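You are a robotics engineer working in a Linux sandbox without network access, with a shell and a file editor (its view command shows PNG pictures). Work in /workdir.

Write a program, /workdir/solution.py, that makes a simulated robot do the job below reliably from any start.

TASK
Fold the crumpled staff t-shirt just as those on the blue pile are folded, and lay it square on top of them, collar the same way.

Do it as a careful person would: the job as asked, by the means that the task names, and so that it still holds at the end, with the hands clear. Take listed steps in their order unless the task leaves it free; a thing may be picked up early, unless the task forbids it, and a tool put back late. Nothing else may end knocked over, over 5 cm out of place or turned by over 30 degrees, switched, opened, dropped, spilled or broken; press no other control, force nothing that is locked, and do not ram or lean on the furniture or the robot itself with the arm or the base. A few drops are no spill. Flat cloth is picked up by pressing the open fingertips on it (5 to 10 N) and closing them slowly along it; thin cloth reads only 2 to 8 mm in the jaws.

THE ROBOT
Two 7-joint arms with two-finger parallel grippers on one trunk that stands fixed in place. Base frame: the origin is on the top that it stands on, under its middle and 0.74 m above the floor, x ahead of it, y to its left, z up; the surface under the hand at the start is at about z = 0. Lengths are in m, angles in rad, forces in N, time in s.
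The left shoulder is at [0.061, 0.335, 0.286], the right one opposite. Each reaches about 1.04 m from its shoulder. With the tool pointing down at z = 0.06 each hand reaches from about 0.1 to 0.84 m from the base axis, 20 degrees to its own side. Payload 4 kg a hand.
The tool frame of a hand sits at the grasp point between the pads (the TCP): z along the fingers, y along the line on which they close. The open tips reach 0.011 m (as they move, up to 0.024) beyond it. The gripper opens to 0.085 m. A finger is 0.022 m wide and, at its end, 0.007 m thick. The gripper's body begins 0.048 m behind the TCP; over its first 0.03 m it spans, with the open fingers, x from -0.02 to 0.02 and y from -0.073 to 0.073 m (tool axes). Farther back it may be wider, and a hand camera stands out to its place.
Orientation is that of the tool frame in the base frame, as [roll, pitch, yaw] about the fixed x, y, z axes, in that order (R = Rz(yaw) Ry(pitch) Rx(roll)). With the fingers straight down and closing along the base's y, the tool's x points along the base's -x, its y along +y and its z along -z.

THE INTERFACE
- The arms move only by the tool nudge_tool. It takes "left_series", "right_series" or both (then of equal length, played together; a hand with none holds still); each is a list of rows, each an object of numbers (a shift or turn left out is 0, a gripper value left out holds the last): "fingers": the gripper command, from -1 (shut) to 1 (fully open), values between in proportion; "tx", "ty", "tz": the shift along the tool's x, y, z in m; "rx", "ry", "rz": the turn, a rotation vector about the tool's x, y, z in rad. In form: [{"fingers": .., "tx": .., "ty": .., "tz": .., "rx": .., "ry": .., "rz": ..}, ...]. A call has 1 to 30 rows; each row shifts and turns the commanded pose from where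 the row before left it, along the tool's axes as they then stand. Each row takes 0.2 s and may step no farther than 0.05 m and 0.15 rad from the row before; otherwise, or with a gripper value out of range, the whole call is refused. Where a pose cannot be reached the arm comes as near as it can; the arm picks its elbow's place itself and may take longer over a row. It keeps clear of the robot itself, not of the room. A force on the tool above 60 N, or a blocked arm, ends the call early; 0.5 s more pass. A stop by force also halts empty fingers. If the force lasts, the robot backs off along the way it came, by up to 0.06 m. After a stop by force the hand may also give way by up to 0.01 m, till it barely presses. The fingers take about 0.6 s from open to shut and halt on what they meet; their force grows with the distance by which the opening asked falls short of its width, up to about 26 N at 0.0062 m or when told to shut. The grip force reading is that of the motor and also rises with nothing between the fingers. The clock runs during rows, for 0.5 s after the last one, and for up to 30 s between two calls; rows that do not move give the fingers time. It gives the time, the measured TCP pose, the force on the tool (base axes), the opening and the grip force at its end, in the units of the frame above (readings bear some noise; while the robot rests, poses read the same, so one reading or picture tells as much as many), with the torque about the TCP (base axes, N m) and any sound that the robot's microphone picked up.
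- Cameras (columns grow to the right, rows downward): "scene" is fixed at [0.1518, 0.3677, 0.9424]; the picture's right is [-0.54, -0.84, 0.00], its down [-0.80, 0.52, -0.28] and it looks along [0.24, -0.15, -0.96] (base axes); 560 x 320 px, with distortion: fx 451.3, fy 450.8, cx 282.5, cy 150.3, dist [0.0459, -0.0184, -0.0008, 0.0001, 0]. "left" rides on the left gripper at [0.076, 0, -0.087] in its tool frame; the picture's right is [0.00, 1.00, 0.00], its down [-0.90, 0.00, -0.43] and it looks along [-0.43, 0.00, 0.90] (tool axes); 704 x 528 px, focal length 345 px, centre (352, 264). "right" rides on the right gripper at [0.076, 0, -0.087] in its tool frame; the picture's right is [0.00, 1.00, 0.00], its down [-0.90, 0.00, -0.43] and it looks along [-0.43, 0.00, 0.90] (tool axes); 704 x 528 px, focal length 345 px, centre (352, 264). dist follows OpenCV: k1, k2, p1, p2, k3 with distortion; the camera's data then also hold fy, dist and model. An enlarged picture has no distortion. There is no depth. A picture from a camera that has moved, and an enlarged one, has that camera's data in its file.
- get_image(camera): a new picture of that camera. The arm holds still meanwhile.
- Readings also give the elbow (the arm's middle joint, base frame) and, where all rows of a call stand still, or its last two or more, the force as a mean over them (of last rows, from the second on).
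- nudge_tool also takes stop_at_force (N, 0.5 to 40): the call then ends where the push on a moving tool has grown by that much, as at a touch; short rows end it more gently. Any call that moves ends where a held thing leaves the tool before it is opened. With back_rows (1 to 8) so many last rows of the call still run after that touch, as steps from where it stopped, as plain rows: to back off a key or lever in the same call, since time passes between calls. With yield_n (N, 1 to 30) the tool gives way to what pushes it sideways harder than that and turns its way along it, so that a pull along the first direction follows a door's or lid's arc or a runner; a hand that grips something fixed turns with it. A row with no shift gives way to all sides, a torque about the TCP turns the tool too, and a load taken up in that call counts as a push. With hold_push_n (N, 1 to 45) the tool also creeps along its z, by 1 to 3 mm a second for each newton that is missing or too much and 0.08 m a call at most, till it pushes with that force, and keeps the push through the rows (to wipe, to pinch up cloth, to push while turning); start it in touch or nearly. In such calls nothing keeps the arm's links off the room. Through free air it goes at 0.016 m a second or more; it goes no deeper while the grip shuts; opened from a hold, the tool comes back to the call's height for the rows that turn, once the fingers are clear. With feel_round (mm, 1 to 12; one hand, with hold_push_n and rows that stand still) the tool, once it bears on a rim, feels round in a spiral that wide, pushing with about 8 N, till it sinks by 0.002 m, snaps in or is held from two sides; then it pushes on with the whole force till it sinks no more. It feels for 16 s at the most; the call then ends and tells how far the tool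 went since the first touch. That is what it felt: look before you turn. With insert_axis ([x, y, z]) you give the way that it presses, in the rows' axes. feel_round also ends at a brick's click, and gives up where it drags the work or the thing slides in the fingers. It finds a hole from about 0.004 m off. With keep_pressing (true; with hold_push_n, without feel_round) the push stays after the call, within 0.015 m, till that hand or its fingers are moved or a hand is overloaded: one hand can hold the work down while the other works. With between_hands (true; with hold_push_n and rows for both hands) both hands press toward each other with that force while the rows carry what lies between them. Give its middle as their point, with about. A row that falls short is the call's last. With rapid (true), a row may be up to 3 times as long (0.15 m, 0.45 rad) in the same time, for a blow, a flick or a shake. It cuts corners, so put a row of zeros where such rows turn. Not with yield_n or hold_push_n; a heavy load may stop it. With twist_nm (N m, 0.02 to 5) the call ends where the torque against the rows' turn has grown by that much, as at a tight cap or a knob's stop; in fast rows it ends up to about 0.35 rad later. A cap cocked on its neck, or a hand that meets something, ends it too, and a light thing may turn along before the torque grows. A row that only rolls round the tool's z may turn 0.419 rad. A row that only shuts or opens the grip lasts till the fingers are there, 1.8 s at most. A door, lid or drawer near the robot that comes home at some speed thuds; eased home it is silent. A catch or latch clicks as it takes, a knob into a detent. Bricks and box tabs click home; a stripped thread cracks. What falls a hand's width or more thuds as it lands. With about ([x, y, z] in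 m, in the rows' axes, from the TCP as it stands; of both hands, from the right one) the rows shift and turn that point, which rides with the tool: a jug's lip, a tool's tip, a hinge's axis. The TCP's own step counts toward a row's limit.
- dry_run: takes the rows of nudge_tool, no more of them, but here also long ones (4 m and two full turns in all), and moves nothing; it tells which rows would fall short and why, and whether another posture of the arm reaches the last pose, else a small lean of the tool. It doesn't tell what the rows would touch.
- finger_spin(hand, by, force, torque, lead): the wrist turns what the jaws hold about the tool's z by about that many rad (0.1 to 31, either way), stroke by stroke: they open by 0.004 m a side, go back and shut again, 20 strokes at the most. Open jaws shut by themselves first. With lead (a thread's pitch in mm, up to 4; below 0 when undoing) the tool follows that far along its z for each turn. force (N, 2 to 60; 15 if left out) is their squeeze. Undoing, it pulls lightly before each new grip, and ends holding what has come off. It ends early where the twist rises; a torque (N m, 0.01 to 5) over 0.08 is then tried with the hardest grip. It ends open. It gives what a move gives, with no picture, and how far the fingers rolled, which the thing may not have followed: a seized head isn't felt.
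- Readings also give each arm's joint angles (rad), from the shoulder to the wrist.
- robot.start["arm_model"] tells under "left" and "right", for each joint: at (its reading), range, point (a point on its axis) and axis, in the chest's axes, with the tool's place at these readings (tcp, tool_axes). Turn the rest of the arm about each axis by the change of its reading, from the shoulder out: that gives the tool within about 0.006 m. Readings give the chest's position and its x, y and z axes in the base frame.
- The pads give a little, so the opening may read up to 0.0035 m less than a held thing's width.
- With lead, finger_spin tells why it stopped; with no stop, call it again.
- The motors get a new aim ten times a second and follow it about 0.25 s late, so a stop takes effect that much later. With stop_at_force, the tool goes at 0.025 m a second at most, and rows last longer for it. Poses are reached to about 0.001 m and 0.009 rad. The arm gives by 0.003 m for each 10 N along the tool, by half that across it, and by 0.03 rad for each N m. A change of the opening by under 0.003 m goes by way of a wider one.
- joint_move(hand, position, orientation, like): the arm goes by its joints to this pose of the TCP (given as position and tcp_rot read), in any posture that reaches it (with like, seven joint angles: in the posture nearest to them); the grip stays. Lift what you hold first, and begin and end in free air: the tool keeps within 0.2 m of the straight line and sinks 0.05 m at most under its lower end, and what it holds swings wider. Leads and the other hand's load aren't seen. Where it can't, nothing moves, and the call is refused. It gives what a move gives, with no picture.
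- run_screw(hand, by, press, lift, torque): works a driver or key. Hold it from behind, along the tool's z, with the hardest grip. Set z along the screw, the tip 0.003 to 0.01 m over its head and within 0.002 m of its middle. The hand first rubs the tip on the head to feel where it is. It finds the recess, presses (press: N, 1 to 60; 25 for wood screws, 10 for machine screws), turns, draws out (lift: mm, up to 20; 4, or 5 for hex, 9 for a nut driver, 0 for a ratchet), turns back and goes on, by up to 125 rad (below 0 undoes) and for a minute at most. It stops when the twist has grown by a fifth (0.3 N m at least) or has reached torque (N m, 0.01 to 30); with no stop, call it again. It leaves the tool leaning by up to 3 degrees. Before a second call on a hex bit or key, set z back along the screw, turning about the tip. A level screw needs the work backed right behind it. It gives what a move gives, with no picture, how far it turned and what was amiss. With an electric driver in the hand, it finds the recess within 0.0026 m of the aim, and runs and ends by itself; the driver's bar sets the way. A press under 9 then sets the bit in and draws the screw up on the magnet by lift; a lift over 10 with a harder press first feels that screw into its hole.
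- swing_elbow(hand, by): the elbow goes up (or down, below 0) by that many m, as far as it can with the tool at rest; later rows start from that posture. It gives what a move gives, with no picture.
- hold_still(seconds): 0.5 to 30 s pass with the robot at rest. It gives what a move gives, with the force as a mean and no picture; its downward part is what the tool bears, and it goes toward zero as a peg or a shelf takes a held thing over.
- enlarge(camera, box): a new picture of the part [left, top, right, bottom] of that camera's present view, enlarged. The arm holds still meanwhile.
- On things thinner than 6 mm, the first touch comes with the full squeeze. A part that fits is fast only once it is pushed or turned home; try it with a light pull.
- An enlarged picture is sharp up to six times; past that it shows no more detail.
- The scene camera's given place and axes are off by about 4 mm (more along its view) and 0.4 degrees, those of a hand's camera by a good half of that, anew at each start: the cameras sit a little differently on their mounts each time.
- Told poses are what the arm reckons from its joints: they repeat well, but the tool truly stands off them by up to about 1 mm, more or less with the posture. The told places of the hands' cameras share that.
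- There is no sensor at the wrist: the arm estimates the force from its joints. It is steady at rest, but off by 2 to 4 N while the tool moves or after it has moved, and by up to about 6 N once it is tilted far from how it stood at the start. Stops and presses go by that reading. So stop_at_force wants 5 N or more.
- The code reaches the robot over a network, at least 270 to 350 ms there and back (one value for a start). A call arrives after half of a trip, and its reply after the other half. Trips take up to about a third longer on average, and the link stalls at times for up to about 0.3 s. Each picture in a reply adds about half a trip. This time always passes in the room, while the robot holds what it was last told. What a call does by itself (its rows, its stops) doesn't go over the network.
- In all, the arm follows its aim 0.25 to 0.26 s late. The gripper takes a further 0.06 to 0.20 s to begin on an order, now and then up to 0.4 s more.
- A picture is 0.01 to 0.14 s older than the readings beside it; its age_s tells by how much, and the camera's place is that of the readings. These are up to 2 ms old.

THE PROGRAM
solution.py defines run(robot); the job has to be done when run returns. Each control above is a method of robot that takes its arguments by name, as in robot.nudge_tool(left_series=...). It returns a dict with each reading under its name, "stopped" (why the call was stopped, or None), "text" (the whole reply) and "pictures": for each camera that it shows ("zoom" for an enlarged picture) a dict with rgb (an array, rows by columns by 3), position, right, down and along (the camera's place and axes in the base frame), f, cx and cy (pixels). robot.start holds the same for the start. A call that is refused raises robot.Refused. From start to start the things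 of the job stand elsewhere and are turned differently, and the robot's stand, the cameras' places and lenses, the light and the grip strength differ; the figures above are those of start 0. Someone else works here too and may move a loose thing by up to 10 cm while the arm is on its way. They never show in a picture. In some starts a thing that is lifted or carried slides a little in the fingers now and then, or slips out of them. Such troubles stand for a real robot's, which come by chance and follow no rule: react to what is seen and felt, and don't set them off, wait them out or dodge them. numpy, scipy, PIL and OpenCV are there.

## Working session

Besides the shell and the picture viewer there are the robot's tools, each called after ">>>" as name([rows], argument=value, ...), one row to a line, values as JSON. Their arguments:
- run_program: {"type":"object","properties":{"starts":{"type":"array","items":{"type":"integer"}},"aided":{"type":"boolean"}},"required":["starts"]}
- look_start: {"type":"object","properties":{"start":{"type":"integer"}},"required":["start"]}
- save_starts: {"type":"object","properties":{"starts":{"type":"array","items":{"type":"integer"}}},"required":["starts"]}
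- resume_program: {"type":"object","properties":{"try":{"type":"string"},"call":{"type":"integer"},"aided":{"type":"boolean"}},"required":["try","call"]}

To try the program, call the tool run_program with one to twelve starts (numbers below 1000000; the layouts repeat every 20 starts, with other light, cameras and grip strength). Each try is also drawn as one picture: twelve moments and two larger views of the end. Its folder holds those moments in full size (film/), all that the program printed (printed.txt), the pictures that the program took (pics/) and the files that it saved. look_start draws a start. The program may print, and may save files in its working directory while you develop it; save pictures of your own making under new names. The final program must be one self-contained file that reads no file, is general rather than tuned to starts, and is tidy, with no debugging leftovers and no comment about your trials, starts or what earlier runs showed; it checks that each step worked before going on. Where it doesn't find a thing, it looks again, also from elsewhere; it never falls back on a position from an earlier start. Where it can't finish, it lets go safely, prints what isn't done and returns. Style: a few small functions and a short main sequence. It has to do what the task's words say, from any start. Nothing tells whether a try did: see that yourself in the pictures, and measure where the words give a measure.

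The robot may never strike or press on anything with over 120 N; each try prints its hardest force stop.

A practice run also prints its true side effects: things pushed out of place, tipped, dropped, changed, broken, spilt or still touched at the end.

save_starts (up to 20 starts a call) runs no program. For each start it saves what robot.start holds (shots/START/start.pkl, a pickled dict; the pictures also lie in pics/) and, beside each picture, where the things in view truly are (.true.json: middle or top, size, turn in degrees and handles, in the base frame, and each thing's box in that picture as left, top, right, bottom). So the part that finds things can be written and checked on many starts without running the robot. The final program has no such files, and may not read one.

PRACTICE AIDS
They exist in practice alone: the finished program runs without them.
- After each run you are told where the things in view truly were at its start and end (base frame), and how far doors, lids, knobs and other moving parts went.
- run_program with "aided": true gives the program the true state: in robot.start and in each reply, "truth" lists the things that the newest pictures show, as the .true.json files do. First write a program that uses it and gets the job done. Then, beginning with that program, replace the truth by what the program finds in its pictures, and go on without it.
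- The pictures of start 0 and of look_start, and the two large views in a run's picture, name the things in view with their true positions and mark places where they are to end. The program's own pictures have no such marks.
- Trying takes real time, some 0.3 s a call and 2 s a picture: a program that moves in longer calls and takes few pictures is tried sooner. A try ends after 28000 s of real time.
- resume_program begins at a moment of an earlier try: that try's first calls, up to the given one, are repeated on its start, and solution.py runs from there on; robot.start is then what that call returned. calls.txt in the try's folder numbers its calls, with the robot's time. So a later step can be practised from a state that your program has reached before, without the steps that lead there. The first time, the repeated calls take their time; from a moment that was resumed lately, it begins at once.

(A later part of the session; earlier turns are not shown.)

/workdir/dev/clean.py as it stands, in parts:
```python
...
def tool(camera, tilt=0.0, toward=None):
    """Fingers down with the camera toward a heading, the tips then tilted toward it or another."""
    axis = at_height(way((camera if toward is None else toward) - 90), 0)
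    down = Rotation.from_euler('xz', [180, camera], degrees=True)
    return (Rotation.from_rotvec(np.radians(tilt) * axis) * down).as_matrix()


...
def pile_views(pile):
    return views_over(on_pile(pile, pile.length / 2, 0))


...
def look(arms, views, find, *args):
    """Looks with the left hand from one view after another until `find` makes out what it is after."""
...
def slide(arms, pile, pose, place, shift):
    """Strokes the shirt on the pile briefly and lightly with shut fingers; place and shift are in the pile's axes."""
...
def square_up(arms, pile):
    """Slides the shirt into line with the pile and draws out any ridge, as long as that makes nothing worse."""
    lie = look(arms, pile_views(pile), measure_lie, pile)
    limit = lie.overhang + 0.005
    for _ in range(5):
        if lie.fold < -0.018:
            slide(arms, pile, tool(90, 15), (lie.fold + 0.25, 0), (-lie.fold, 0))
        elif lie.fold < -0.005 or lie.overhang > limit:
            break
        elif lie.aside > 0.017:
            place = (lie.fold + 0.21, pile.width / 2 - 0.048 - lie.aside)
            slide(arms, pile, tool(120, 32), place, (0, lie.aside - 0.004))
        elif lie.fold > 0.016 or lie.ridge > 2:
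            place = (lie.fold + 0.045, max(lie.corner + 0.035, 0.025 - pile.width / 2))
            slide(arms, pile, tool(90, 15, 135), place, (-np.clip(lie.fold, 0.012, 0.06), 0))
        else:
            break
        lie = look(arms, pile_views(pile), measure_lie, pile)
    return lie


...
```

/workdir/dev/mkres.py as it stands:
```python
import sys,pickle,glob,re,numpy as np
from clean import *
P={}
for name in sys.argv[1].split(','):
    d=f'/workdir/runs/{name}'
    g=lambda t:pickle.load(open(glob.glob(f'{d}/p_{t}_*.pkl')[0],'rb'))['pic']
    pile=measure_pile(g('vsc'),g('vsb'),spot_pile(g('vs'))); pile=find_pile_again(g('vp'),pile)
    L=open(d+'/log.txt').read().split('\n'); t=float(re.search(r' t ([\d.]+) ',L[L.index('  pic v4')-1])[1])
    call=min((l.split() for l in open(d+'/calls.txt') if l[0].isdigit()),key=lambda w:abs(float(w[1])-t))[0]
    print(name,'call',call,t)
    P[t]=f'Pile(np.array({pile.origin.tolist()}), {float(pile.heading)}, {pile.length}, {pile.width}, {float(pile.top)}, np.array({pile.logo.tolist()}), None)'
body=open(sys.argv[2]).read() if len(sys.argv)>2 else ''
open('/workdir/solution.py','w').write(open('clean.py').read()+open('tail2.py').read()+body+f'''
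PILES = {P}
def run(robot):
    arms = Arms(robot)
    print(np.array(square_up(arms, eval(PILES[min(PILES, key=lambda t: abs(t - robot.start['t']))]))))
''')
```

View /workdir/dev/o.png

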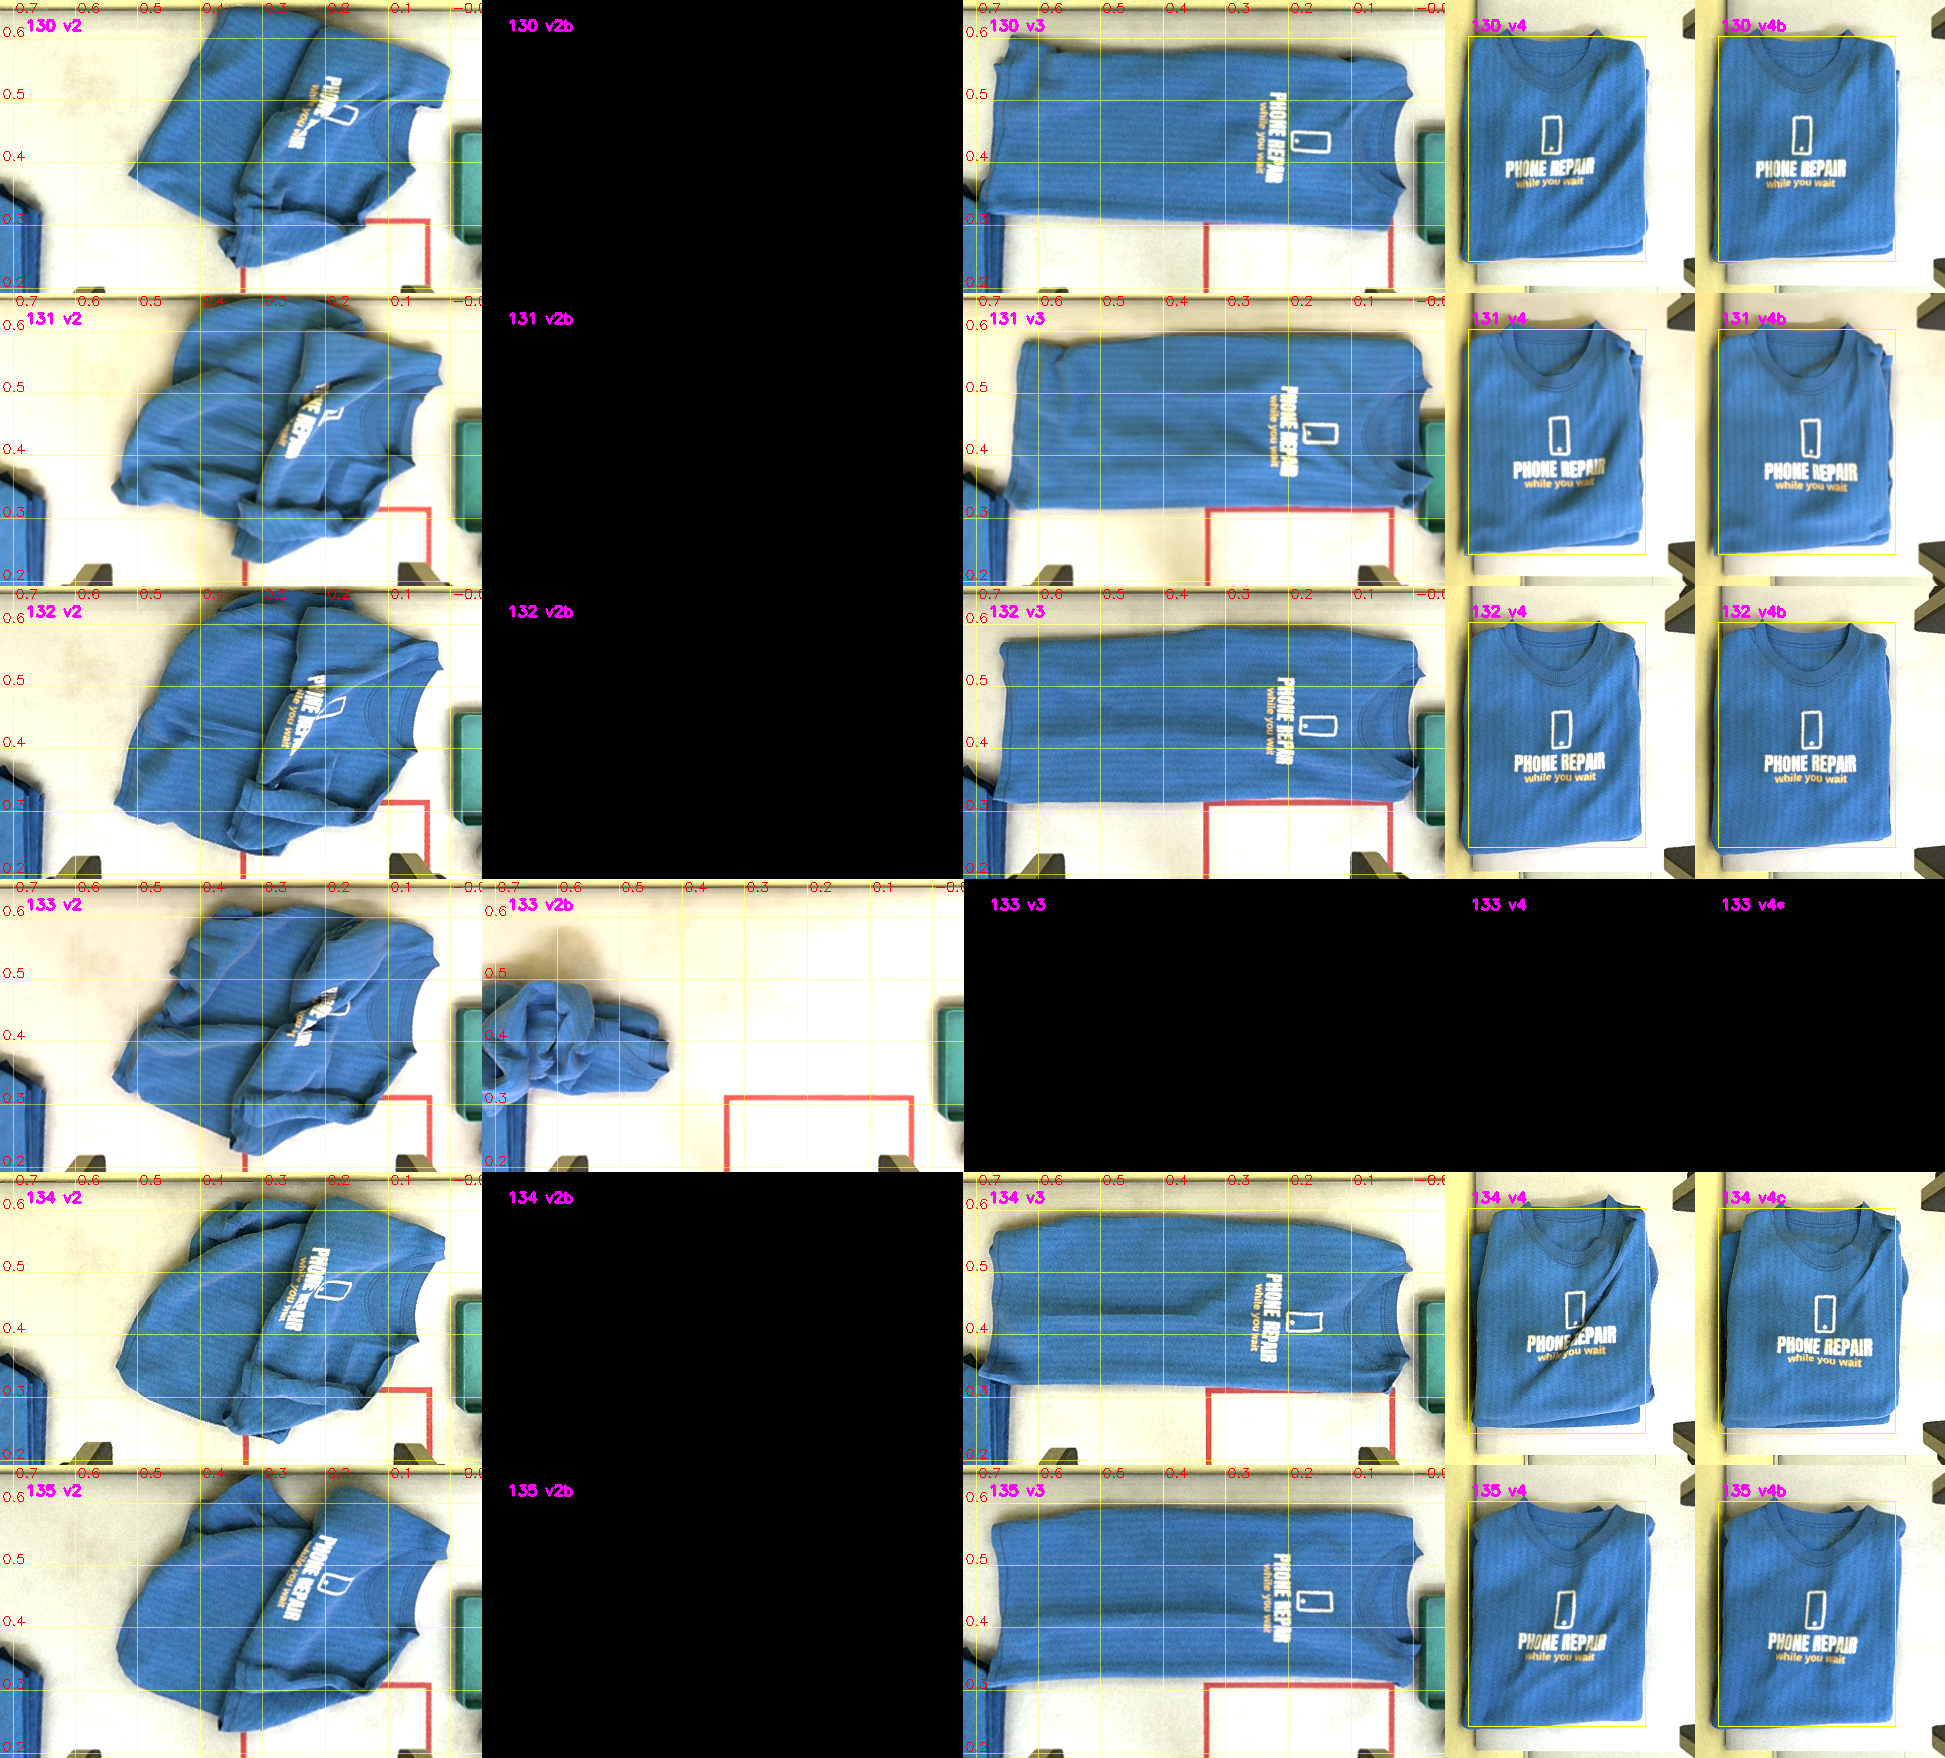

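View /workdir/runs/042_start133/film.png

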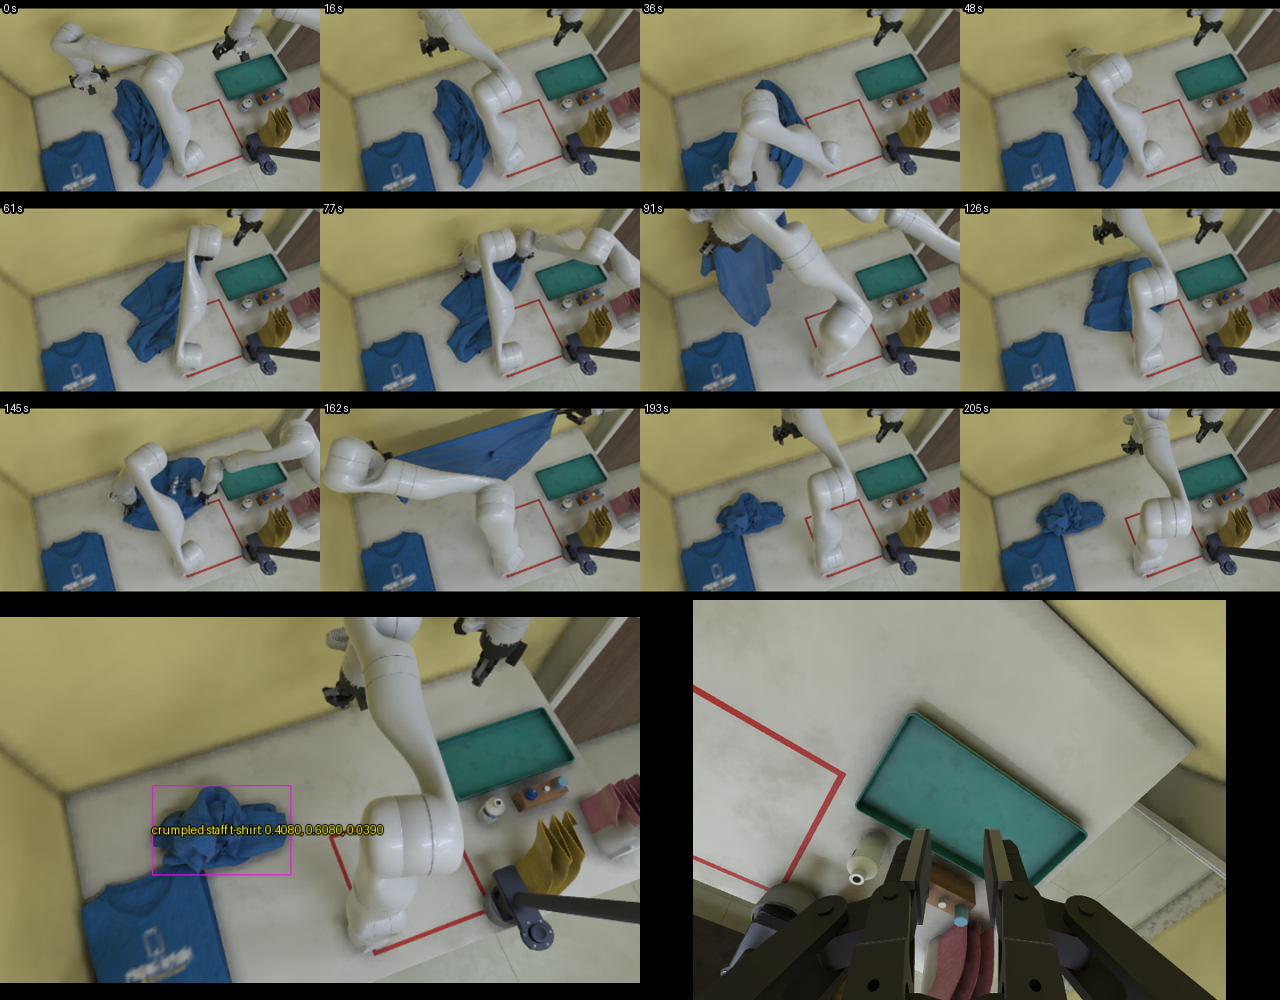

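```bash
cd /workdir/dev; ls ../runs/042_start133 | head -30; sed -n 55,70p ../runs/042_start133/calls.txt | cut -c1-300; for d in ../runs/042* ../runs/039*; do echo "$(basename $d) $(grep -B1 -m1 draw_taut $d/log.txt | head -1 | grep -o ' o [0-9.]*' | tr '\n' ' ') Fy: $(grep draw_taut $d/log.txt | sed -E 's/.*F \[[^,]*, ([^,]*),.*/\1/' | tr '\n' ' ') y: $(grep draw_taut $d/log.txt | tail -1 | sed -E 's/.*l \[[^,]*, ([^,]*),.*/\1/') | next: $(grep -A1 draw_taut $d/log.txt | tail -1 | grep -o ' F \[[^]]*\] o [0-9.]*' | tr '\n' ' ')"; done; grep -h -B1 'SETBACK' ../runs/022_start63/log.txt ../runs/026_start85/log.txt ../runs/022_start54/log.txt ../runs/020_start44/log.txt ../runs/018_start50/log.txt | cut -c1-250
```

```text
calls.txt
film
film.png
log.txt
p_h0_left.pkl
p_h1_left.pkl
p_h2_left.pkl
p_v0_left.pkl
p_v1_left.pkl
p_v2_left.pkl
p_v2b_left.pkl
p_v2c_left.pkl
p_v2d_left.pkl
p_v2e_left.pkl
p_v2f_left.pkl
p_v2g_left.pkl
p_vs_left.pkl
p_vsb_left.pkl
p_vsc_left.pkl
pics
printed.txt
solution.py
55 149.7 s nudge_tool
56 152.2 s nudge_tool
57 153.8 s nudge_tool
58 155.6 s nudge_tool
59 157.2 s nudge_tool
60 159.0 s nudge_tool
61 160.6 s nudge_tool
62 162.3 s nudge_tool
63 164.0 s nudge_tool
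64 165.6 s nudge_tool
65 166.9 s hold_still
66 170.0 s nudge_tool
67 172.4 s nudge_tool
68 175.5 s nudge_tool
69 179.2 s nudge_tool
70 179.6 s get_image
042_start130  o 0.0046  o 0.0032  Fy: -0.8 0.0 -1.7 -0.7 -2.4 -2.2 -2.8 -3.4  y: 0.6508 | next:  F [-0.1, -3.5, -0.7] o 0.0046  F [-0.3, 3.1, -2.6] o 0.0032 
042_start131  o 0.0049  o 0.0038  Fy: 0.5 -1.9 -0.7 -1.8 -3.1 -3.6  y: 0.6282 | next:  F [-1.1, -3.6, -2.2] o 0.0046  F [-1.5, 6.4, -2.7] o 0.0038 
042_start132  o 0.0048  o 0.0056  Fy: 0.4 -0.4 -0.6 -0.6 -0.4 0.1 -1.4 0.3 -1.0  y: 0.6592 | next:  F [-0.4, -2.4, 1.1] o 0.0048  F [2.9, 2.1, -0.4] o 0.0056 
042_start133  o 0.0065  o 0.0057  Fy: 0.2 -0.3 -0.9 1.3 0.9 -0.5 -1.7 -2.9  y: 0.6474 | next:  F [1.1, 3.1, -4.1] o 0.0065  F [0.4, 0.5, -3.2] o 0.0 
042_start134  o 0.0043  o 0.0036  Fy: 0.5 -0.5 0.0 0.0 -0.2 0.0 -1.6 -1.9 -2.8  y: 0.6598 | next:  F [-0.8, -2.9, -1.3] o 0.0043  F [-0.3, 4.4, 1.9] o 0.0036 
042_start135  o 0.0057  o 0.0049  Fy: -2.0 -2.1 -2.1 -2.2 -2.5 -2.5 -3.1 -2.9  y: 0.6504 | next:  F [-1.6, -3.8, -2.0] o 0.0057  F [-0.2, 2.4, -2.8] o 0.0049 
042_start136  o 0.0037  o 0.0037  Fy: -0.9 -1.8 -1.3 -1.1 -1.3 -2.1 -3.1 -1.7 -2.7  y: 0.6614 | next:  F [1.7, -4.0, -2.1] o 0.0037  F [-0.2, 3.5, -0.7] o 0.0037 
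042_start137  o 0.0025  o 0.0043  Fy: 0.1 -0.4 -0.7 1.6 0.1 -2.7 -2.6  y: 0.642 | next:  F [0.6, -0.5, -0.7] o 0.0025  F [-2.8, 2.5, -1.2] o 0.0043 
042_start138  o 0.004  o 0.0061  Fy: 0.0 -1.3 -1.8 -3.7 -4.1 -0.6 -1.7 -2.5 -3.4  y: 0.6609 | next:  F [-0.3, -2.6, 0.5] o 0.004  F [1.4, 3.2, 1.3] o 0.0061 
042_start139  o 0.0033  o 0.0048  Fy: -1.1 0.3 0.8 -1.9 -3.1 -2.8  y: 0.6313 | next:  F [1.2, -2.8, 0.3] o 0.0033  F [-0.1, 0.7, 0.4] o 0.0044 
042_start141  o 0.0036  o 0.0043  Fy: -2.9 -2.0 -0.4 -2.5 -2.4 -3.5 -3.9  y: 0.642 | next:  F [-3.2, -3.5, 1.1] o 0.0036  F [-1.3, 3.4, 0.9] o 0.004 
042_start142  o 0.0044  o 0.0057  Fy: -1.9 -1.3 -3.0 -1.5 -1.0 -3.6 -2.1 -1.6 -3.1  y: 0.6613 | next:  F [-1.7, -3.4, -0.4] o 0.0044  F [-1.0, 2.7, 2.9] o 0.0036 
039_start117  o 0.0036  o 0.006  Fy: -0.8 -0.3 -0.4 -0.7 -1.2 -1.2 -1.1  y: 0.6376 | next:  F [0.1, -3.5, 0.9] o 0.0036  F [0.7, 1.7, -1.4] o 0.006 
039_start118  o 0.004  o 0.004  Fy: -0.3 -0.5 -0.5 -1.4 -0.7 -2.0 -2.0 -3.8  y: 0.6507 | next:  F [-2.8, -2.6, -1.3] o 0.004  F [0.9, 2.4, -0.5] o 0.004 
039_start119  o 0.0027  o 0.0035  Fy: -0.2 -0.1 0.0 -1.5 -0.3 -0.7 -0.5 -0.9 -2.7  y: 0.6594 | next:  F [0.4, -4.3, -1.1] o 0.0027  F [0.1, 1.8, 1.1] o 0.0035 
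039_start121  o 0.0035  o 0.0035  Fy: -2.1 -2.8 -2.2 -2.2 -2.4 -3.8 -3.3 -4.9  y: 0.6478 | next:  F [2.4, -5.3, -3.4] o 0.0035  F [0.9, 2.4, -1.1] o 0.0035 
039_start122  o 0.0037  o 0.0037  Fy: -2.4 -1.8 -1.0 0.3 -0.4 -2.3 -0.7 -1.1 -1.7  y: 0.6614 | next:  F [0.2, -4.3, -1.7] o 0.0037  F [1.6, 0.9, -1.7] o 0.0037 
039_start123  o 0.0043  o 0.0036  Fy: 1.4 -0.5 -1.6 -1.0 -3.3 -4.2 -4.3  y: 0.6401 | next:  F [0.1, -2.9, 2.2] o 0.0043  F [-1.7, 1.4, 1.4] o 0.0036 
039_start124  o 0.0031  o 0.0039  Fy: 0.4 -0.3 -0.1 -0.4 -0.8 -1.7 -2.0 -1.2  y: 0.648 | next:  F [-0.1, -1.5, -0.8] o 0.0031  F [-2.4, -1.2, 1.4] o 0.0039 
039_start125  o 0.0048  o 0.0041  Fy: -1.5 -2.2 -1.6 -2.1 -1.8 -2.6 -3.4  y: 0.6369 | next:  F [0.1, -4.0, 0.8] o 0.0048  F [-0.3, 2.5, 0.9] o 0.0041 
039_start126  o 0.0048  o 0.004  Fy: -1.4 -1.7 -1.4 -0.6 -1.1 -1.5 -1.6 -3.8 -4.9  y: 0.659 | next:  F [1.2, -2.8, -0.7] o 0.0048  F [1.0, 3.8, -3.4] o 0.004 
039_start127  o 0.0035  o 0.0044  Fy: 0.3 -0.8 0.2 -0.3 -0.5  y: 0.6214 | next:  F [-0.1, -1.0, -0.2] o 0.0035  F [2.8, 3.6, -1.7] o 0.0044 
039_start128  o 0.0046  o 0.0046  Fy: -1.2 -1.3 -0.5 -2.1 -0.5 -2.1 -1.1 -0.7 -1.5  y: 0.6594 | next:  F [0.2, -2.3, 0.4] o 0.0046  F [-0.9, 3.3, -1.3] o 0.0042 
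039_start129  o 0.0059  o 0.0055  Fy: -1.5 -2.5 -3.4 -2.3 -2.6 -3.8 -3.9  y: 0.6411 | next:  F [-1.7, -2.2, 0.3] o 0.0059  F [-0.3, 3.0, 0.6] o 0.0055 
  [turn_over/<module>] real 580 t 81.0 | l [0.3, 0.2238, 0.0925] F [3.2, -2.1, -1.9] o 0.0032 q [1.0, 0.5, 0.2, 2.3, 0.5, 0.7, -2.5] | r [0.5714, 0.1291, 0.0966] F [-5.1, 1.9, -1.0] o 0.004 q [0.4, 0.9, -0.1, 1.8, 1.0, -0.8, -0.4] stopped in row 9 (l
SETBACK turn over: stopped in row 9 (left hand): the force on the tool passed its limit at 60 N (the readings are from after the stop); the commanded pose is now the measured one
--
  [pinch/turn_over] real 691 t 119.6 | l [0.5601, 0.3643, 0.0759] F [2.6, -1.9, 0.7] o 0.0 q [0.2, 0.6, 0.2, 2.0, 0.0, 0.2, -0.4] | r [0.4961, 0.0073, 0.1486] F [0.3, 0.9, 0.2] o 0.0 q [1.2, 1.5, 2.0, 1.4, 1.6, -2.0, -3.1] 
SETBACK turn over: the left hand holds no cloth
--
  [pinch/turn_over] real 725 t 148.0 | l [0.6135, 0.3272, 0.0785] F [2.8, -0.8, -0.2] o 0.0 q [0.2, 0.7, 0.2, 2.2, 0.1, -0.4, -0.3] | r [0.489, 0.0063, 0.1689] F [0.2, 1.3, 1.0] o 0.0 q [1.2, 1.4, 2.0, 1.4, 1.6, -2.0, -3.1] 
SETBACK turn over: the left hand holds no cloth
--
  [pinch/fold_onto_pile] real 1565 t 190.9 | l [0.5526, 0.3529, 0.0336] F [-1.5, 0.7, 4.8] o 0.0 q [-0.1, 0.7, -0.0, 2.1, -0.0, -0.0, 0.1] 
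SETBACK fold onto pile: the left hand holds no cloth
--
strip 0.3583 0.3168 0.5939 slant 0.0009 0.0406 0.059 (array([0.3528, 0.3083]), 6.0, 0.30304384)
SETBACK fold onto pile: it found no way there; nothing moved
--
  [pinch/fold_onto_pile] real 2153 t 248.9 | l [0.5558, 0.3575, 0.0347] F [-1.5, 0.0, 4.6] o 0.0 q [-0.1, 0.7, -0.0, 2.1, 0.0, -0.1, 0.1] 
SETBACK fold onto pile: the left hand holds no cloth
--
  [fold_sides/<module>] real 719 t 120.1 | l [0.4199, 0.6213, 0.5684] F [-1.6, -0.3, 2.1] o 0.0 q [-0.5, 0.2, 0.6, 1.0, -0.6, 1.7, -0.6] | r [0.42, 0.02, 0.5651] F [-3.8, 1.1, -1.9] o 0.0044 q [0.6, -0.0, -0.2, 1.3, 0.1, 1.1, 0.7] stopped in row 16 (
SETBACK fold sides: stopped in row 16 (left hand): the held thing left the tool; the commanded pose is now the measured one
--
logo (array([0.3973, 0.0188]), 16.5, 0.4707425)
SETBACK fold sides: the front of the shirt is not in view
--
logo (array([0.3981, 0.019 ]), 17.0, 0.46361172)
SETBACK fold sides: the front of the shirt is not in view
--
  [draw_taut/fold_sides] real 1287 t 122.1 | l [0.4206, 0.6623, 0.565] F [2.3, 2.0, 0.3] o 0.004 q [-0.7, 0.3, 0.5, 0.9, -0.7, 1.8, -0.6] stopped in row 1 (right hand): the held thing left the tool; the commanded pose is now the measured one
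SETBACK fold sides: stopped in row 1 (right hand): the held thing left the tool; the commanded pose is now the measured one
--
  pic v2d
SETBACK fold sides: the shirt is not in view
--
  pic v2g
SETBACK fold sides: the shirt is not in view
--
  [fold_onto_pile/<module>] real 1996 t 167.7 | l [0.5678, 0.3326, 0.0472] F [-0.6, -3.3, 2.1] o 0.0008 q [-0.1, 0.7, -0.1, 2.1, 0.1, -0.0, -0.1] | r [0.3318, 0.3354, 0.0455] F [1.3, -1.4, 2.7] o 0.0032 q [1.3, 1.1, 0.2, 1.0, -0.1, 0.9, -0.7] stopped
SETBACK fold onto pile: stopped in row 3 (left hand): the held thing left the tool; the commanded pose is now the measured one
```

```bash
cd /workdir/dev; cp clean.py old/clean_042.py; sed -i 's/np.array({pile.logo.tolist()}), None)/np.array({pile.logo.tolist()}), None, 0.0343)/' mkres.py; cat > ov2.py <<'E'

def square_up(arms, pile):
    lie = look(arms, pile_views(pile), measure_lie, pile)
    for _ in range(3):
        place = (lie.fold + 0.23, pile.width / 2 - 0.048 - lie.aside)
        slide(arms, pile, tool(120, 32), place, (0, 0.014))
        lie = look(arms, pile_views(pile), measure_lie, pile)
    return lie
E
python3 mkres.py 042_start138,042_start134 ov2.py
```

```text
042_start138 call 87 227.6
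042_start134 call 88 229.2
```

>>> resume_program(try="042_start138", call=87)

```text
start 138: the program ran to its end; ended at 257 s after 14 calls; force stops 0; side effects: none; picture: runs/043_start138/film.png
truly, at the start (base frame, m): crumpled staff t-shirt middle [0.286, 0.455, 0.021], its own corners (two of the hem, then the upper outer ends) [[0.181, 0.554, 0.002], [0.166, 0.422, 0.001], [0.175, 0.569, 0.025], [0.374, 0.459, 0.027]], the middle of its top edge [0.497, 0.544, 0.002], 27% lying open
truly, at the end (base frame, m): crumpled staff t-shirt middle [0.172, 0.802, 0.053], its own corners (two of the hem, then the upper outer ends) [[0.303, 0.848, 0.047], [0.313, 0.761, 0.052], [0.235, 0.855, 0.056], [0.226, 0.771, 0.054]], the middle of its top edge [0.358, 0.772, 0.041], 28% lying open; folded staff t-shirt middle [0.195, 0.802, 0.029], turned -89.0 degrees; folded staff t-shirt middle [0.201, 0.794, 0.009], turned -91.0 degrees
[-0.0083 -0.1287  0.0086  0.0162  1.11  ]
```

```bash
cd /workdir/dev; d=$(ls -d ../runs/* | tail -1); echo $d; grep -E '^(top|SETB|  \[slide)' $d/log.txt | cut -c1-110; python3 t4.py $(basename $d | cut -c1-3) 'v4,v4b,v4c,v4d' all 0.001 1
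```

```text
../runs/043_start138
top [-0.0084 -0.1286  0.0095  0.019   5.939 ] over
  [slide/square_up] real 1277 t 233.4 | l [0.2373, 0.883, 0.0766] F [0.3, -2.1, 1.7] o 0.0 q [-0.6, 0.9, 0.7, 
  [slide/square_up] real 1305 t 235.9 | l [0.2474, 0.8791, 0.1099] F [-0.8, 0.8, 0.6] o 0.0 q [-0.5, 0.8, 0.8,
top [-0.0077 -0.1288  0.0095  0.0184  4.7426] over
  [slide/square_up] real 1326 t 242.1 | l [0.2361, 0.8844, 0.0765] F [-0.2, -0.7, 2.9] o 0.0 q [-0.6, 0.9, 0.8
  [slide/square_up] real 1353 t 244.5 | l [0.2461, 0.8799, 0.1084] F [2.4, 0.5, -1.1] o 0.0 q [-0.5, 0.8, 0.8,
top [-0.0082 -0.1289  0.0095  0.0175  2.3268] over
  [slide/square_up] real 1374 t 250.7 | l [0.2352, 0.8835, 0.0764] F [1.3, -0.1, 2.5] o 0.0 q [-0.5, 0.9, 0.8,
  [slide/square_up] real 1402 t 253.1 | l [0.2454, 0.8791, 0.1108] F [3.0, -0.5, 2.1] o 0.0 q [-0.5, 0.8, 0.8,
top [-0.0083 -0.1287  0.0086  0.0162  1.11  ] over
```

View /workdir/dev/o.png

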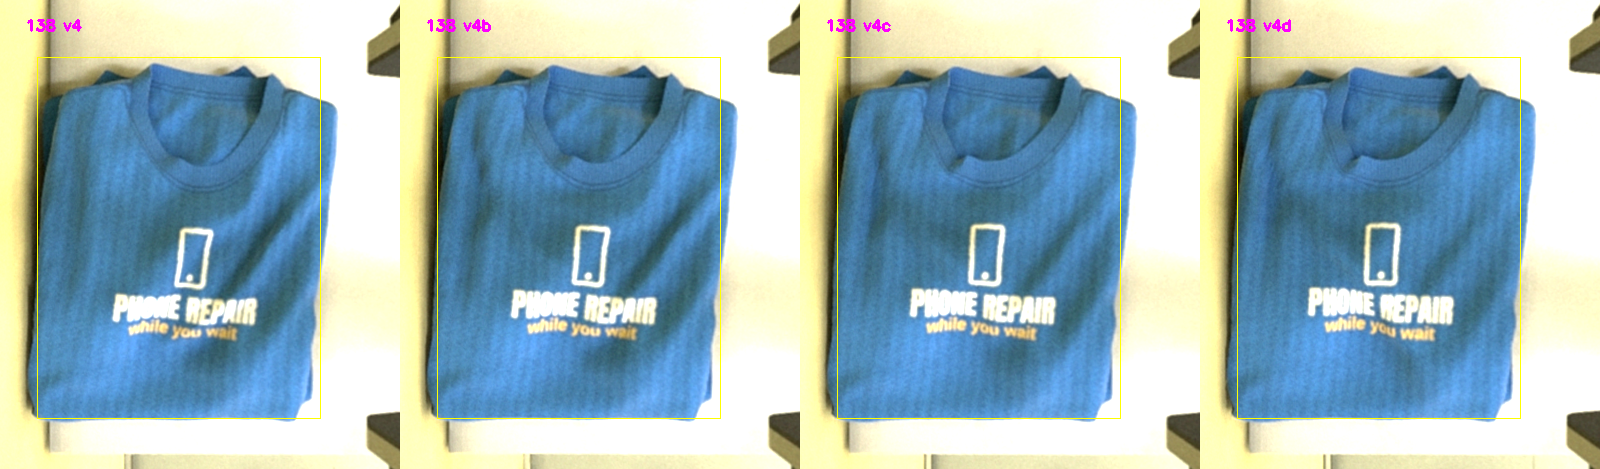

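```bash
cd /workdir/dev; sed -i 's/lie.fold + 0.23/lie.fold + 0.195/; s/(0, 0.014)/(0.004, 0.02)/; s/0.048 - lie.aside/0.052 - lie.aside/' ov2.py; python3 mkres.py 042_start138 ov2.py
```

```text
042_start138 call 87 227.6
```

>>> resume_program(try="042_start138", call=87)

```text
start 138: the program ran to its end; ended at 257 s after 14 calls; force stops 0; side effects: none; picture: runs/044_start138/film.png
truly, at the start (base frame, m): crumpled staff t-shirt middle [0.286, 0.455, 0.021], its own corners (two of the hem, then the upper outer ends) [[0.181, 0.554, 0.002], [0.166, 0.422, 0.001], [0.175, 0.569, 0.025], [0.374, 0.459, 0.027]], the middle of its top edge [0.497, 0.544, 0.002], 27% lying open
truly, at the end (base frame, m): crumpled staff t-shirt middle [0.172, 0.803, 0.053], its own corners (two of the hem, then the upper outer ends) [[0.303, 0.848, 0.048], [0.313, 0.761, 0.052], [0.235, 0.855, 0.056], [0.226, 0.771, 0.054]], the middle of its top edge [0.358, 0.771, 0.041], 27% lying open; folded staff t-shirt middle [0.195, 0.802, 0.029], turned -89.0 degrees; folded staff t-shirt middle [0.201, 0.794, 0.009], turned -91.0 degrees
[-0.0075 -0.1295  0.0063  0.0133  2.3136]
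```

```bash
cd /workdir/dev; d=$(ls -d ../runs/* | tail -1); echo $d; grep -E '^(top|SETB|  \[slide)' $d/log.txt | cut -c1-110; python3 t4.py $(basename $d | cut -c1-3) 'v4,v4b,v4c,v4d' all 0.001 1
```

```text
../runs/044_start138
top [-0.0084 -0.1286  0.0091  0.019   5.8867] over
  [slide/square_up] real 24 t 233.4 | l [0.2024, 0.8784, 0.0766] F [0.2, -2.7, 2.2] o 0.0 q [-0.6, 0.8, 0.7, 1
  [slide/square_up] real 53 t 235.9 | l [0.2161, 0.8801, 0.1098] F [-0.4, 0.8, 1.2] o 0.0 q [-0.6, 0.8, 0.8, 1
top [-0.0081 -0.1285  0.0089  0.0175  3.8015] over
  [slide/square_up] real 76 t 242.8 | l [0.1999, 0.8808, 0.0771] F [1.5, 0.9, 1.7] o 0.0 q [-0.6, 0.9, 0.8, 1.
  [slide/square_up] real 101 t 245.2 | l [0.2143, 0.8825, 0.1111] F [-1.3, -1.1, -0.8] o 0.0 q [-0.6, 0.8, 0.8
top [-0.008  -0.1287  0.0082  0.0164  2.9231] over
  [slide/square_up] real 120 t 251.7 | l [0.201, 0.8788, 0.076] F [1.8, -0.8, 4.4] o 0.0 q [-0.6, 0.9, 0.8, 1.
  [slide/square_up] real 147 t 254.1 | l [0.215, 0.8808, 0.1109] F [0.5, -2.2, 0.6] o 0.0 q [-0.5, 0.8, 0.8, 1
top [-0.0075 -0.1295  0.0063  0.0133  2.3136] over
```

View /workdir/dev/o.png

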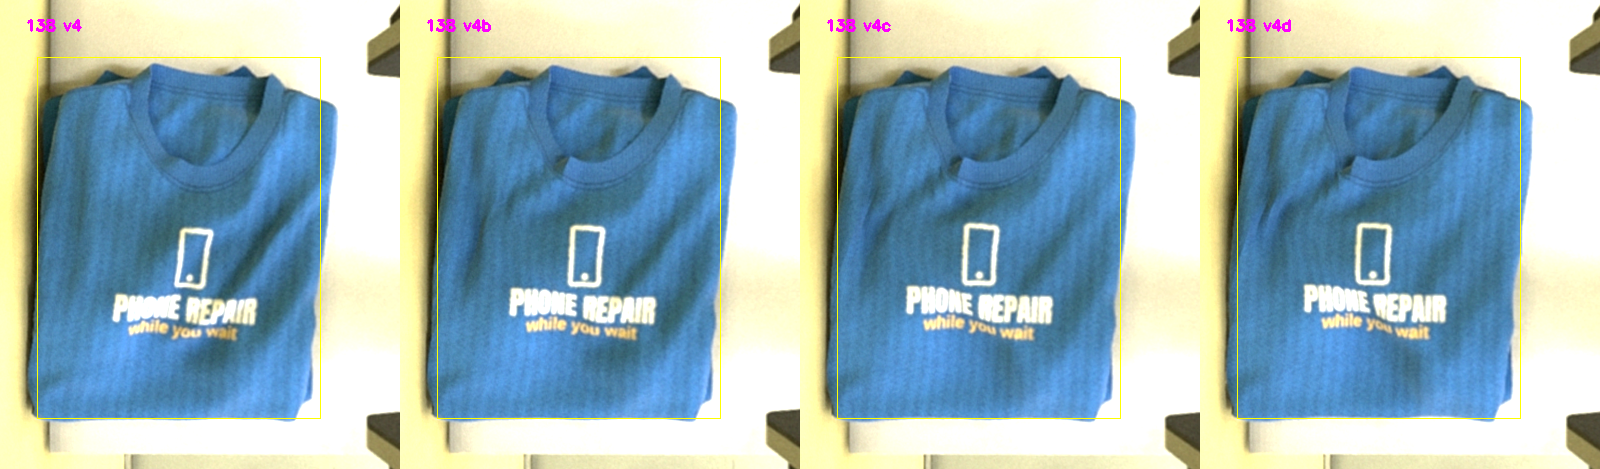

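```bash
cd /workdir/dev; sed -i 's/lie.fold + 0.195/lie.fold + 0.285/; s/(0.004, 0.02)/(0.003, 0.018)/; s/0.052 - lie.aside/0.05 - lie.aside/' ov2.py; python3 mkres.py 042_start138 ov2.py
```

```text
042_start138 call 87 227.6
```

>>> resume_program(try="042_start138", call=87)

```text
start 138: the program ran to its end; ended at 257 s after 14 calls; force stops 0; side effects: none; picture: runs/045_start138/film.png
truly, at the start (base frame, m): crumpled staff t-shirt middle [0.286, 0.455, 0.021], its own corners (two of the hem, then the upper outer ends) [[0.181, 0.554, 0.002], [0.166, 0.422, 0.001], [0.175, 0.569, 0.025], [0.374, 0.459, 0.027]], the middle of its top edge [0.497, 0.544, 0.002], 27% lying open
truly, at the end (base frame, m): crumpled staff t-shirt middle [0.173, 0.803, 0.053], its own corners (two of the hem, then the upper outer ends) [[0.303, 0.848, 0.048], [0.313, 0.761, 0.053], [0.236, 0.855, 0.057], [0.226, 0.771, 0.054]], the middle of its top edge [0.358, 0.776, 0.041], 28% lying open; folded staff t-shirt middle [0.195, 0.802, 0.029], turned -89.0 degrees; folded staff t-shirt middle [0.201, 0.794, 0.009], turned -91.0 degrees
[-0.0075 -0.1295  0.0078  0.0155  0.4414]
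```

```bash
cd /workdir/dev; d=$(ls -d ../runs/* | tail -1); echo $d; grep -E '^(top|SETB|  \[slide)' $d/log.txt | cut -c1-110; python3 t4.py $(basename $d | cut -c1-3) 'v4,v4b,v4c,v4d' all 0.001 1
```

```text
../runs/045_start138
top [-0.0084 -0.1286  0.0091  0.019   5.8867] over
  [slide/square_up] real 22 t 233.4 | l [0.2922, 0.883, 0.0772] F [0.0, -2.3, 1.7] o 0.0 q [-0.5, 0.9, 0.8, 1.
  [slide/square_up] real 46 t 235.8 | l [0.3058, 0.8819, 0.1101] F [-1.1, 0.4, 1.4] o 0.0 q [-0.5, 0.9, 0.8, 1
top [-0.0086 -0.1288  0.0098  0.0188  4.8189] over
  [slide/square_up] real 67 t 242.2 | l [0.2895, 0.8828, 0.0765] F [-1.4, -1.3, 4.4] o 0.0 q [-0.5, 0.9, 0.8, 
  [slide/square_up] real 92 t 244.6 | l [0.3024, 0.8814, 0.109] F [0.1, -0.1, 0.1] o 0.0 q [-0.5, 0.9, 0.8, 1.
top [-0.008  -0.1296  0.0108  0.0179  1.0768] over
  [slide/square_up] real 115 t 251.1 | l [0.2911, 0.883, 0.0773] F [1.5, -1.1, 2.9] o 0.0 q [-0.5, 0.9, 0.8, 1
  [slide/square_up] real 141 t 253.6 | l [0.3035, 0.8821, 0.11] F [2.3, -0.8, 0.0] o 0.0 q [-0.4, 0.9, 0.8, 1.
top [-0.0075 -0.1295  0.0078  0.0155  0.4414] over
```

View /workdir/dev/o.png

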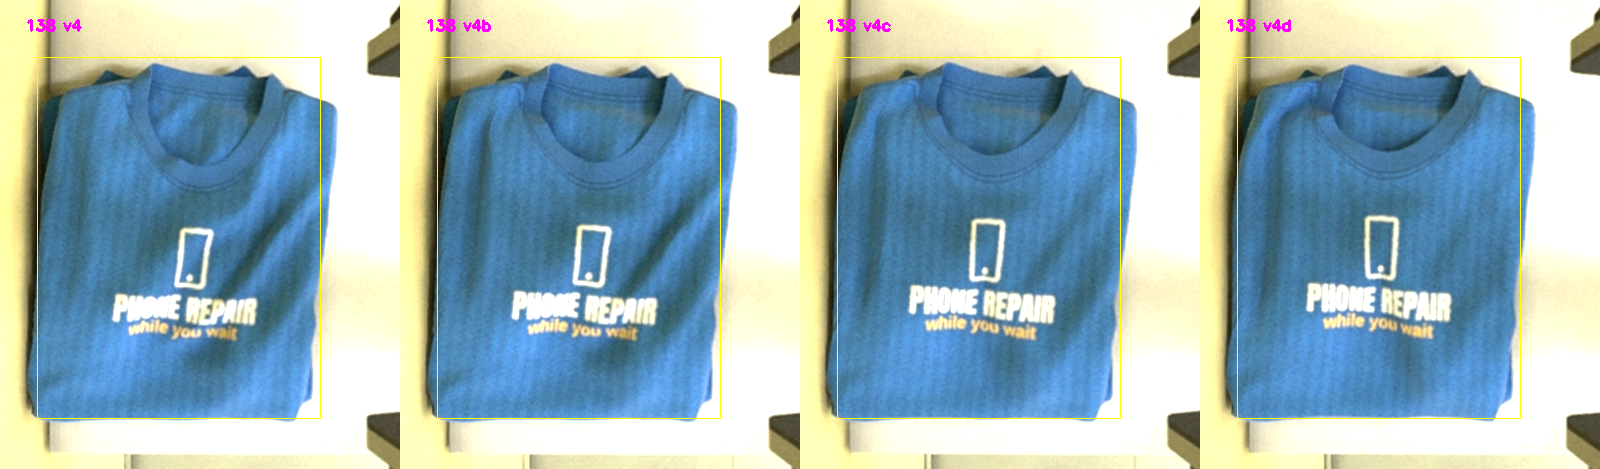

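```bash
cd /workdir/dev; python3 - <<'E'
s=open('clean.py').read()
a=s.index("        if lie.fold < -0.018:"); b=s.index("        else:\n            break\n        lie = look")
s=s[:a]+'''        if lie.overhang > limit:
            break
        if lie.fold < -0.018:
            slide(arms, pile, tool(90, 15), (lie.fold + 0.25, 0), (-lie.fold, 0))
        elif lie.aside > (max(lie.fold, 0) if lie.ridge > 2 else 0.017):
            far_shoulder = (lie.fold + 0.28, pile.width / 2 - 0.05 - lie.aside)
            slide(arms, pile, tool(120, 32), far_shoulder, (0.003, 0.018))
        elif lie.fold > (-0.005 if lie.ridge > 2 else 0.011):
            near_corner = (lie.fold + 0.045, max(lie.corner + 0.035, 0.025 - pile.width / 2))
            slide(arms, pile, tool(90, 15, 135), near_corner, (-np.clip(lie.fold, 0.012, 0.06), 0))
'''+s[b:]
open('clean.py','w').write(s)
E
sed -n '/^def square_up/,/^def persist/p' clean.py; cat t19.py | head -30; python3 t4.py 036 'v1,v2,v3,v4*' 113,114 0.0012 1; cp o.png o1.png; python3 t4.py 026 'v1,v2,v3,v4*' 81,85 0.0012 1; python3 -c "
import cv2,numpy as np; cv2.imwrite('o.png',cv2.resize(np.vstack([cv2.imread('o1.png'),cv2.imread('o.png')]),None,fx=.85,fy=.85,interpolation=cv2.INTER_AREA))"
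```

```text
def square_up(arms, pile):
    """Slides the shirt into line with the pile and draws out any ridge, as long as that makes nothing worse."""
    lie = look(arms, pile_views(pile), measure_lie, pile)
    limit = lie.overhang + 0.005
    for _ in range(5):
        if lie.overhang > limit:
            break
        if lie.fold < -0.018:
            slide(arms, pile, tool(90, 15), (lie.fold + 0.25, 0), (-lie.fold, 0))
        elif lie.aside > (max(lie.fold, 0) if lie.ridge > 2 else 0.017):
            far_shoulder = (lie.fold + 0.28, pile.width / 2 - 0.05 - lie.aside)
            slide(arms, pile, tool(120, 32), far_shoulder, (0.003, 0.018))
        elif lie.fold > (-0.005 if lie.ridge > 2 else 0.011):
            near_corner = (lie.fold + 0.045, max(lie.corner + 0.035, 0.025 - pile.width / 2))
            slide(arms, pile, tool(90, 15, 135), near_corner, (-np.clip(lie.fold, 0.012, 0.06), 0))
        else:
            break
        lie = look(arms, pile_views(pile), measure_lie, pile)
    return lie


def persist(arms, step, *args):
from t15 import *
def laid_of(d):
    L=[l for l in open(d+'/log.txt') if 'turn_over' in l and '| l' in l and '| r' in l and 'let_go' not in l and 'pinch' not in l]
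    return np.array(eval(re.search(r'\| l (\[.*?\])',L[-2])[1]))[:2]+0.128*way(-44)
if __name__=='__main__':
  R=[]
  for d in sorted([d for r in sys.argv[1].split(',') for d in glob.glob(f'/workdir/runs/{r}_start*')],key=lambda d:int(d.split('start')[1])):
    f=glob.glob(f'{d}/p_v2_left.pkl')
    if not f: continue
    pic=pickle.load(open(f[0],'rb'))['pic']; o=shirt_outline(pic,getpile(d)); laid=laid_of(d)
    u,v=((o-laid)@turned(74)).T
    off=distance(o,laid); tips=[k for k in corners(o,50) if off[k]<.055]
    R.append((round(u[abs(v)<0.03].min(),3),round(u[abs(v+.07)<0.01].min(),3),d.split('start')[1],round(off.min(),3),[round(turning(o)[k]) for k in tips]))
  for r in sorted(R): print(*r)
```

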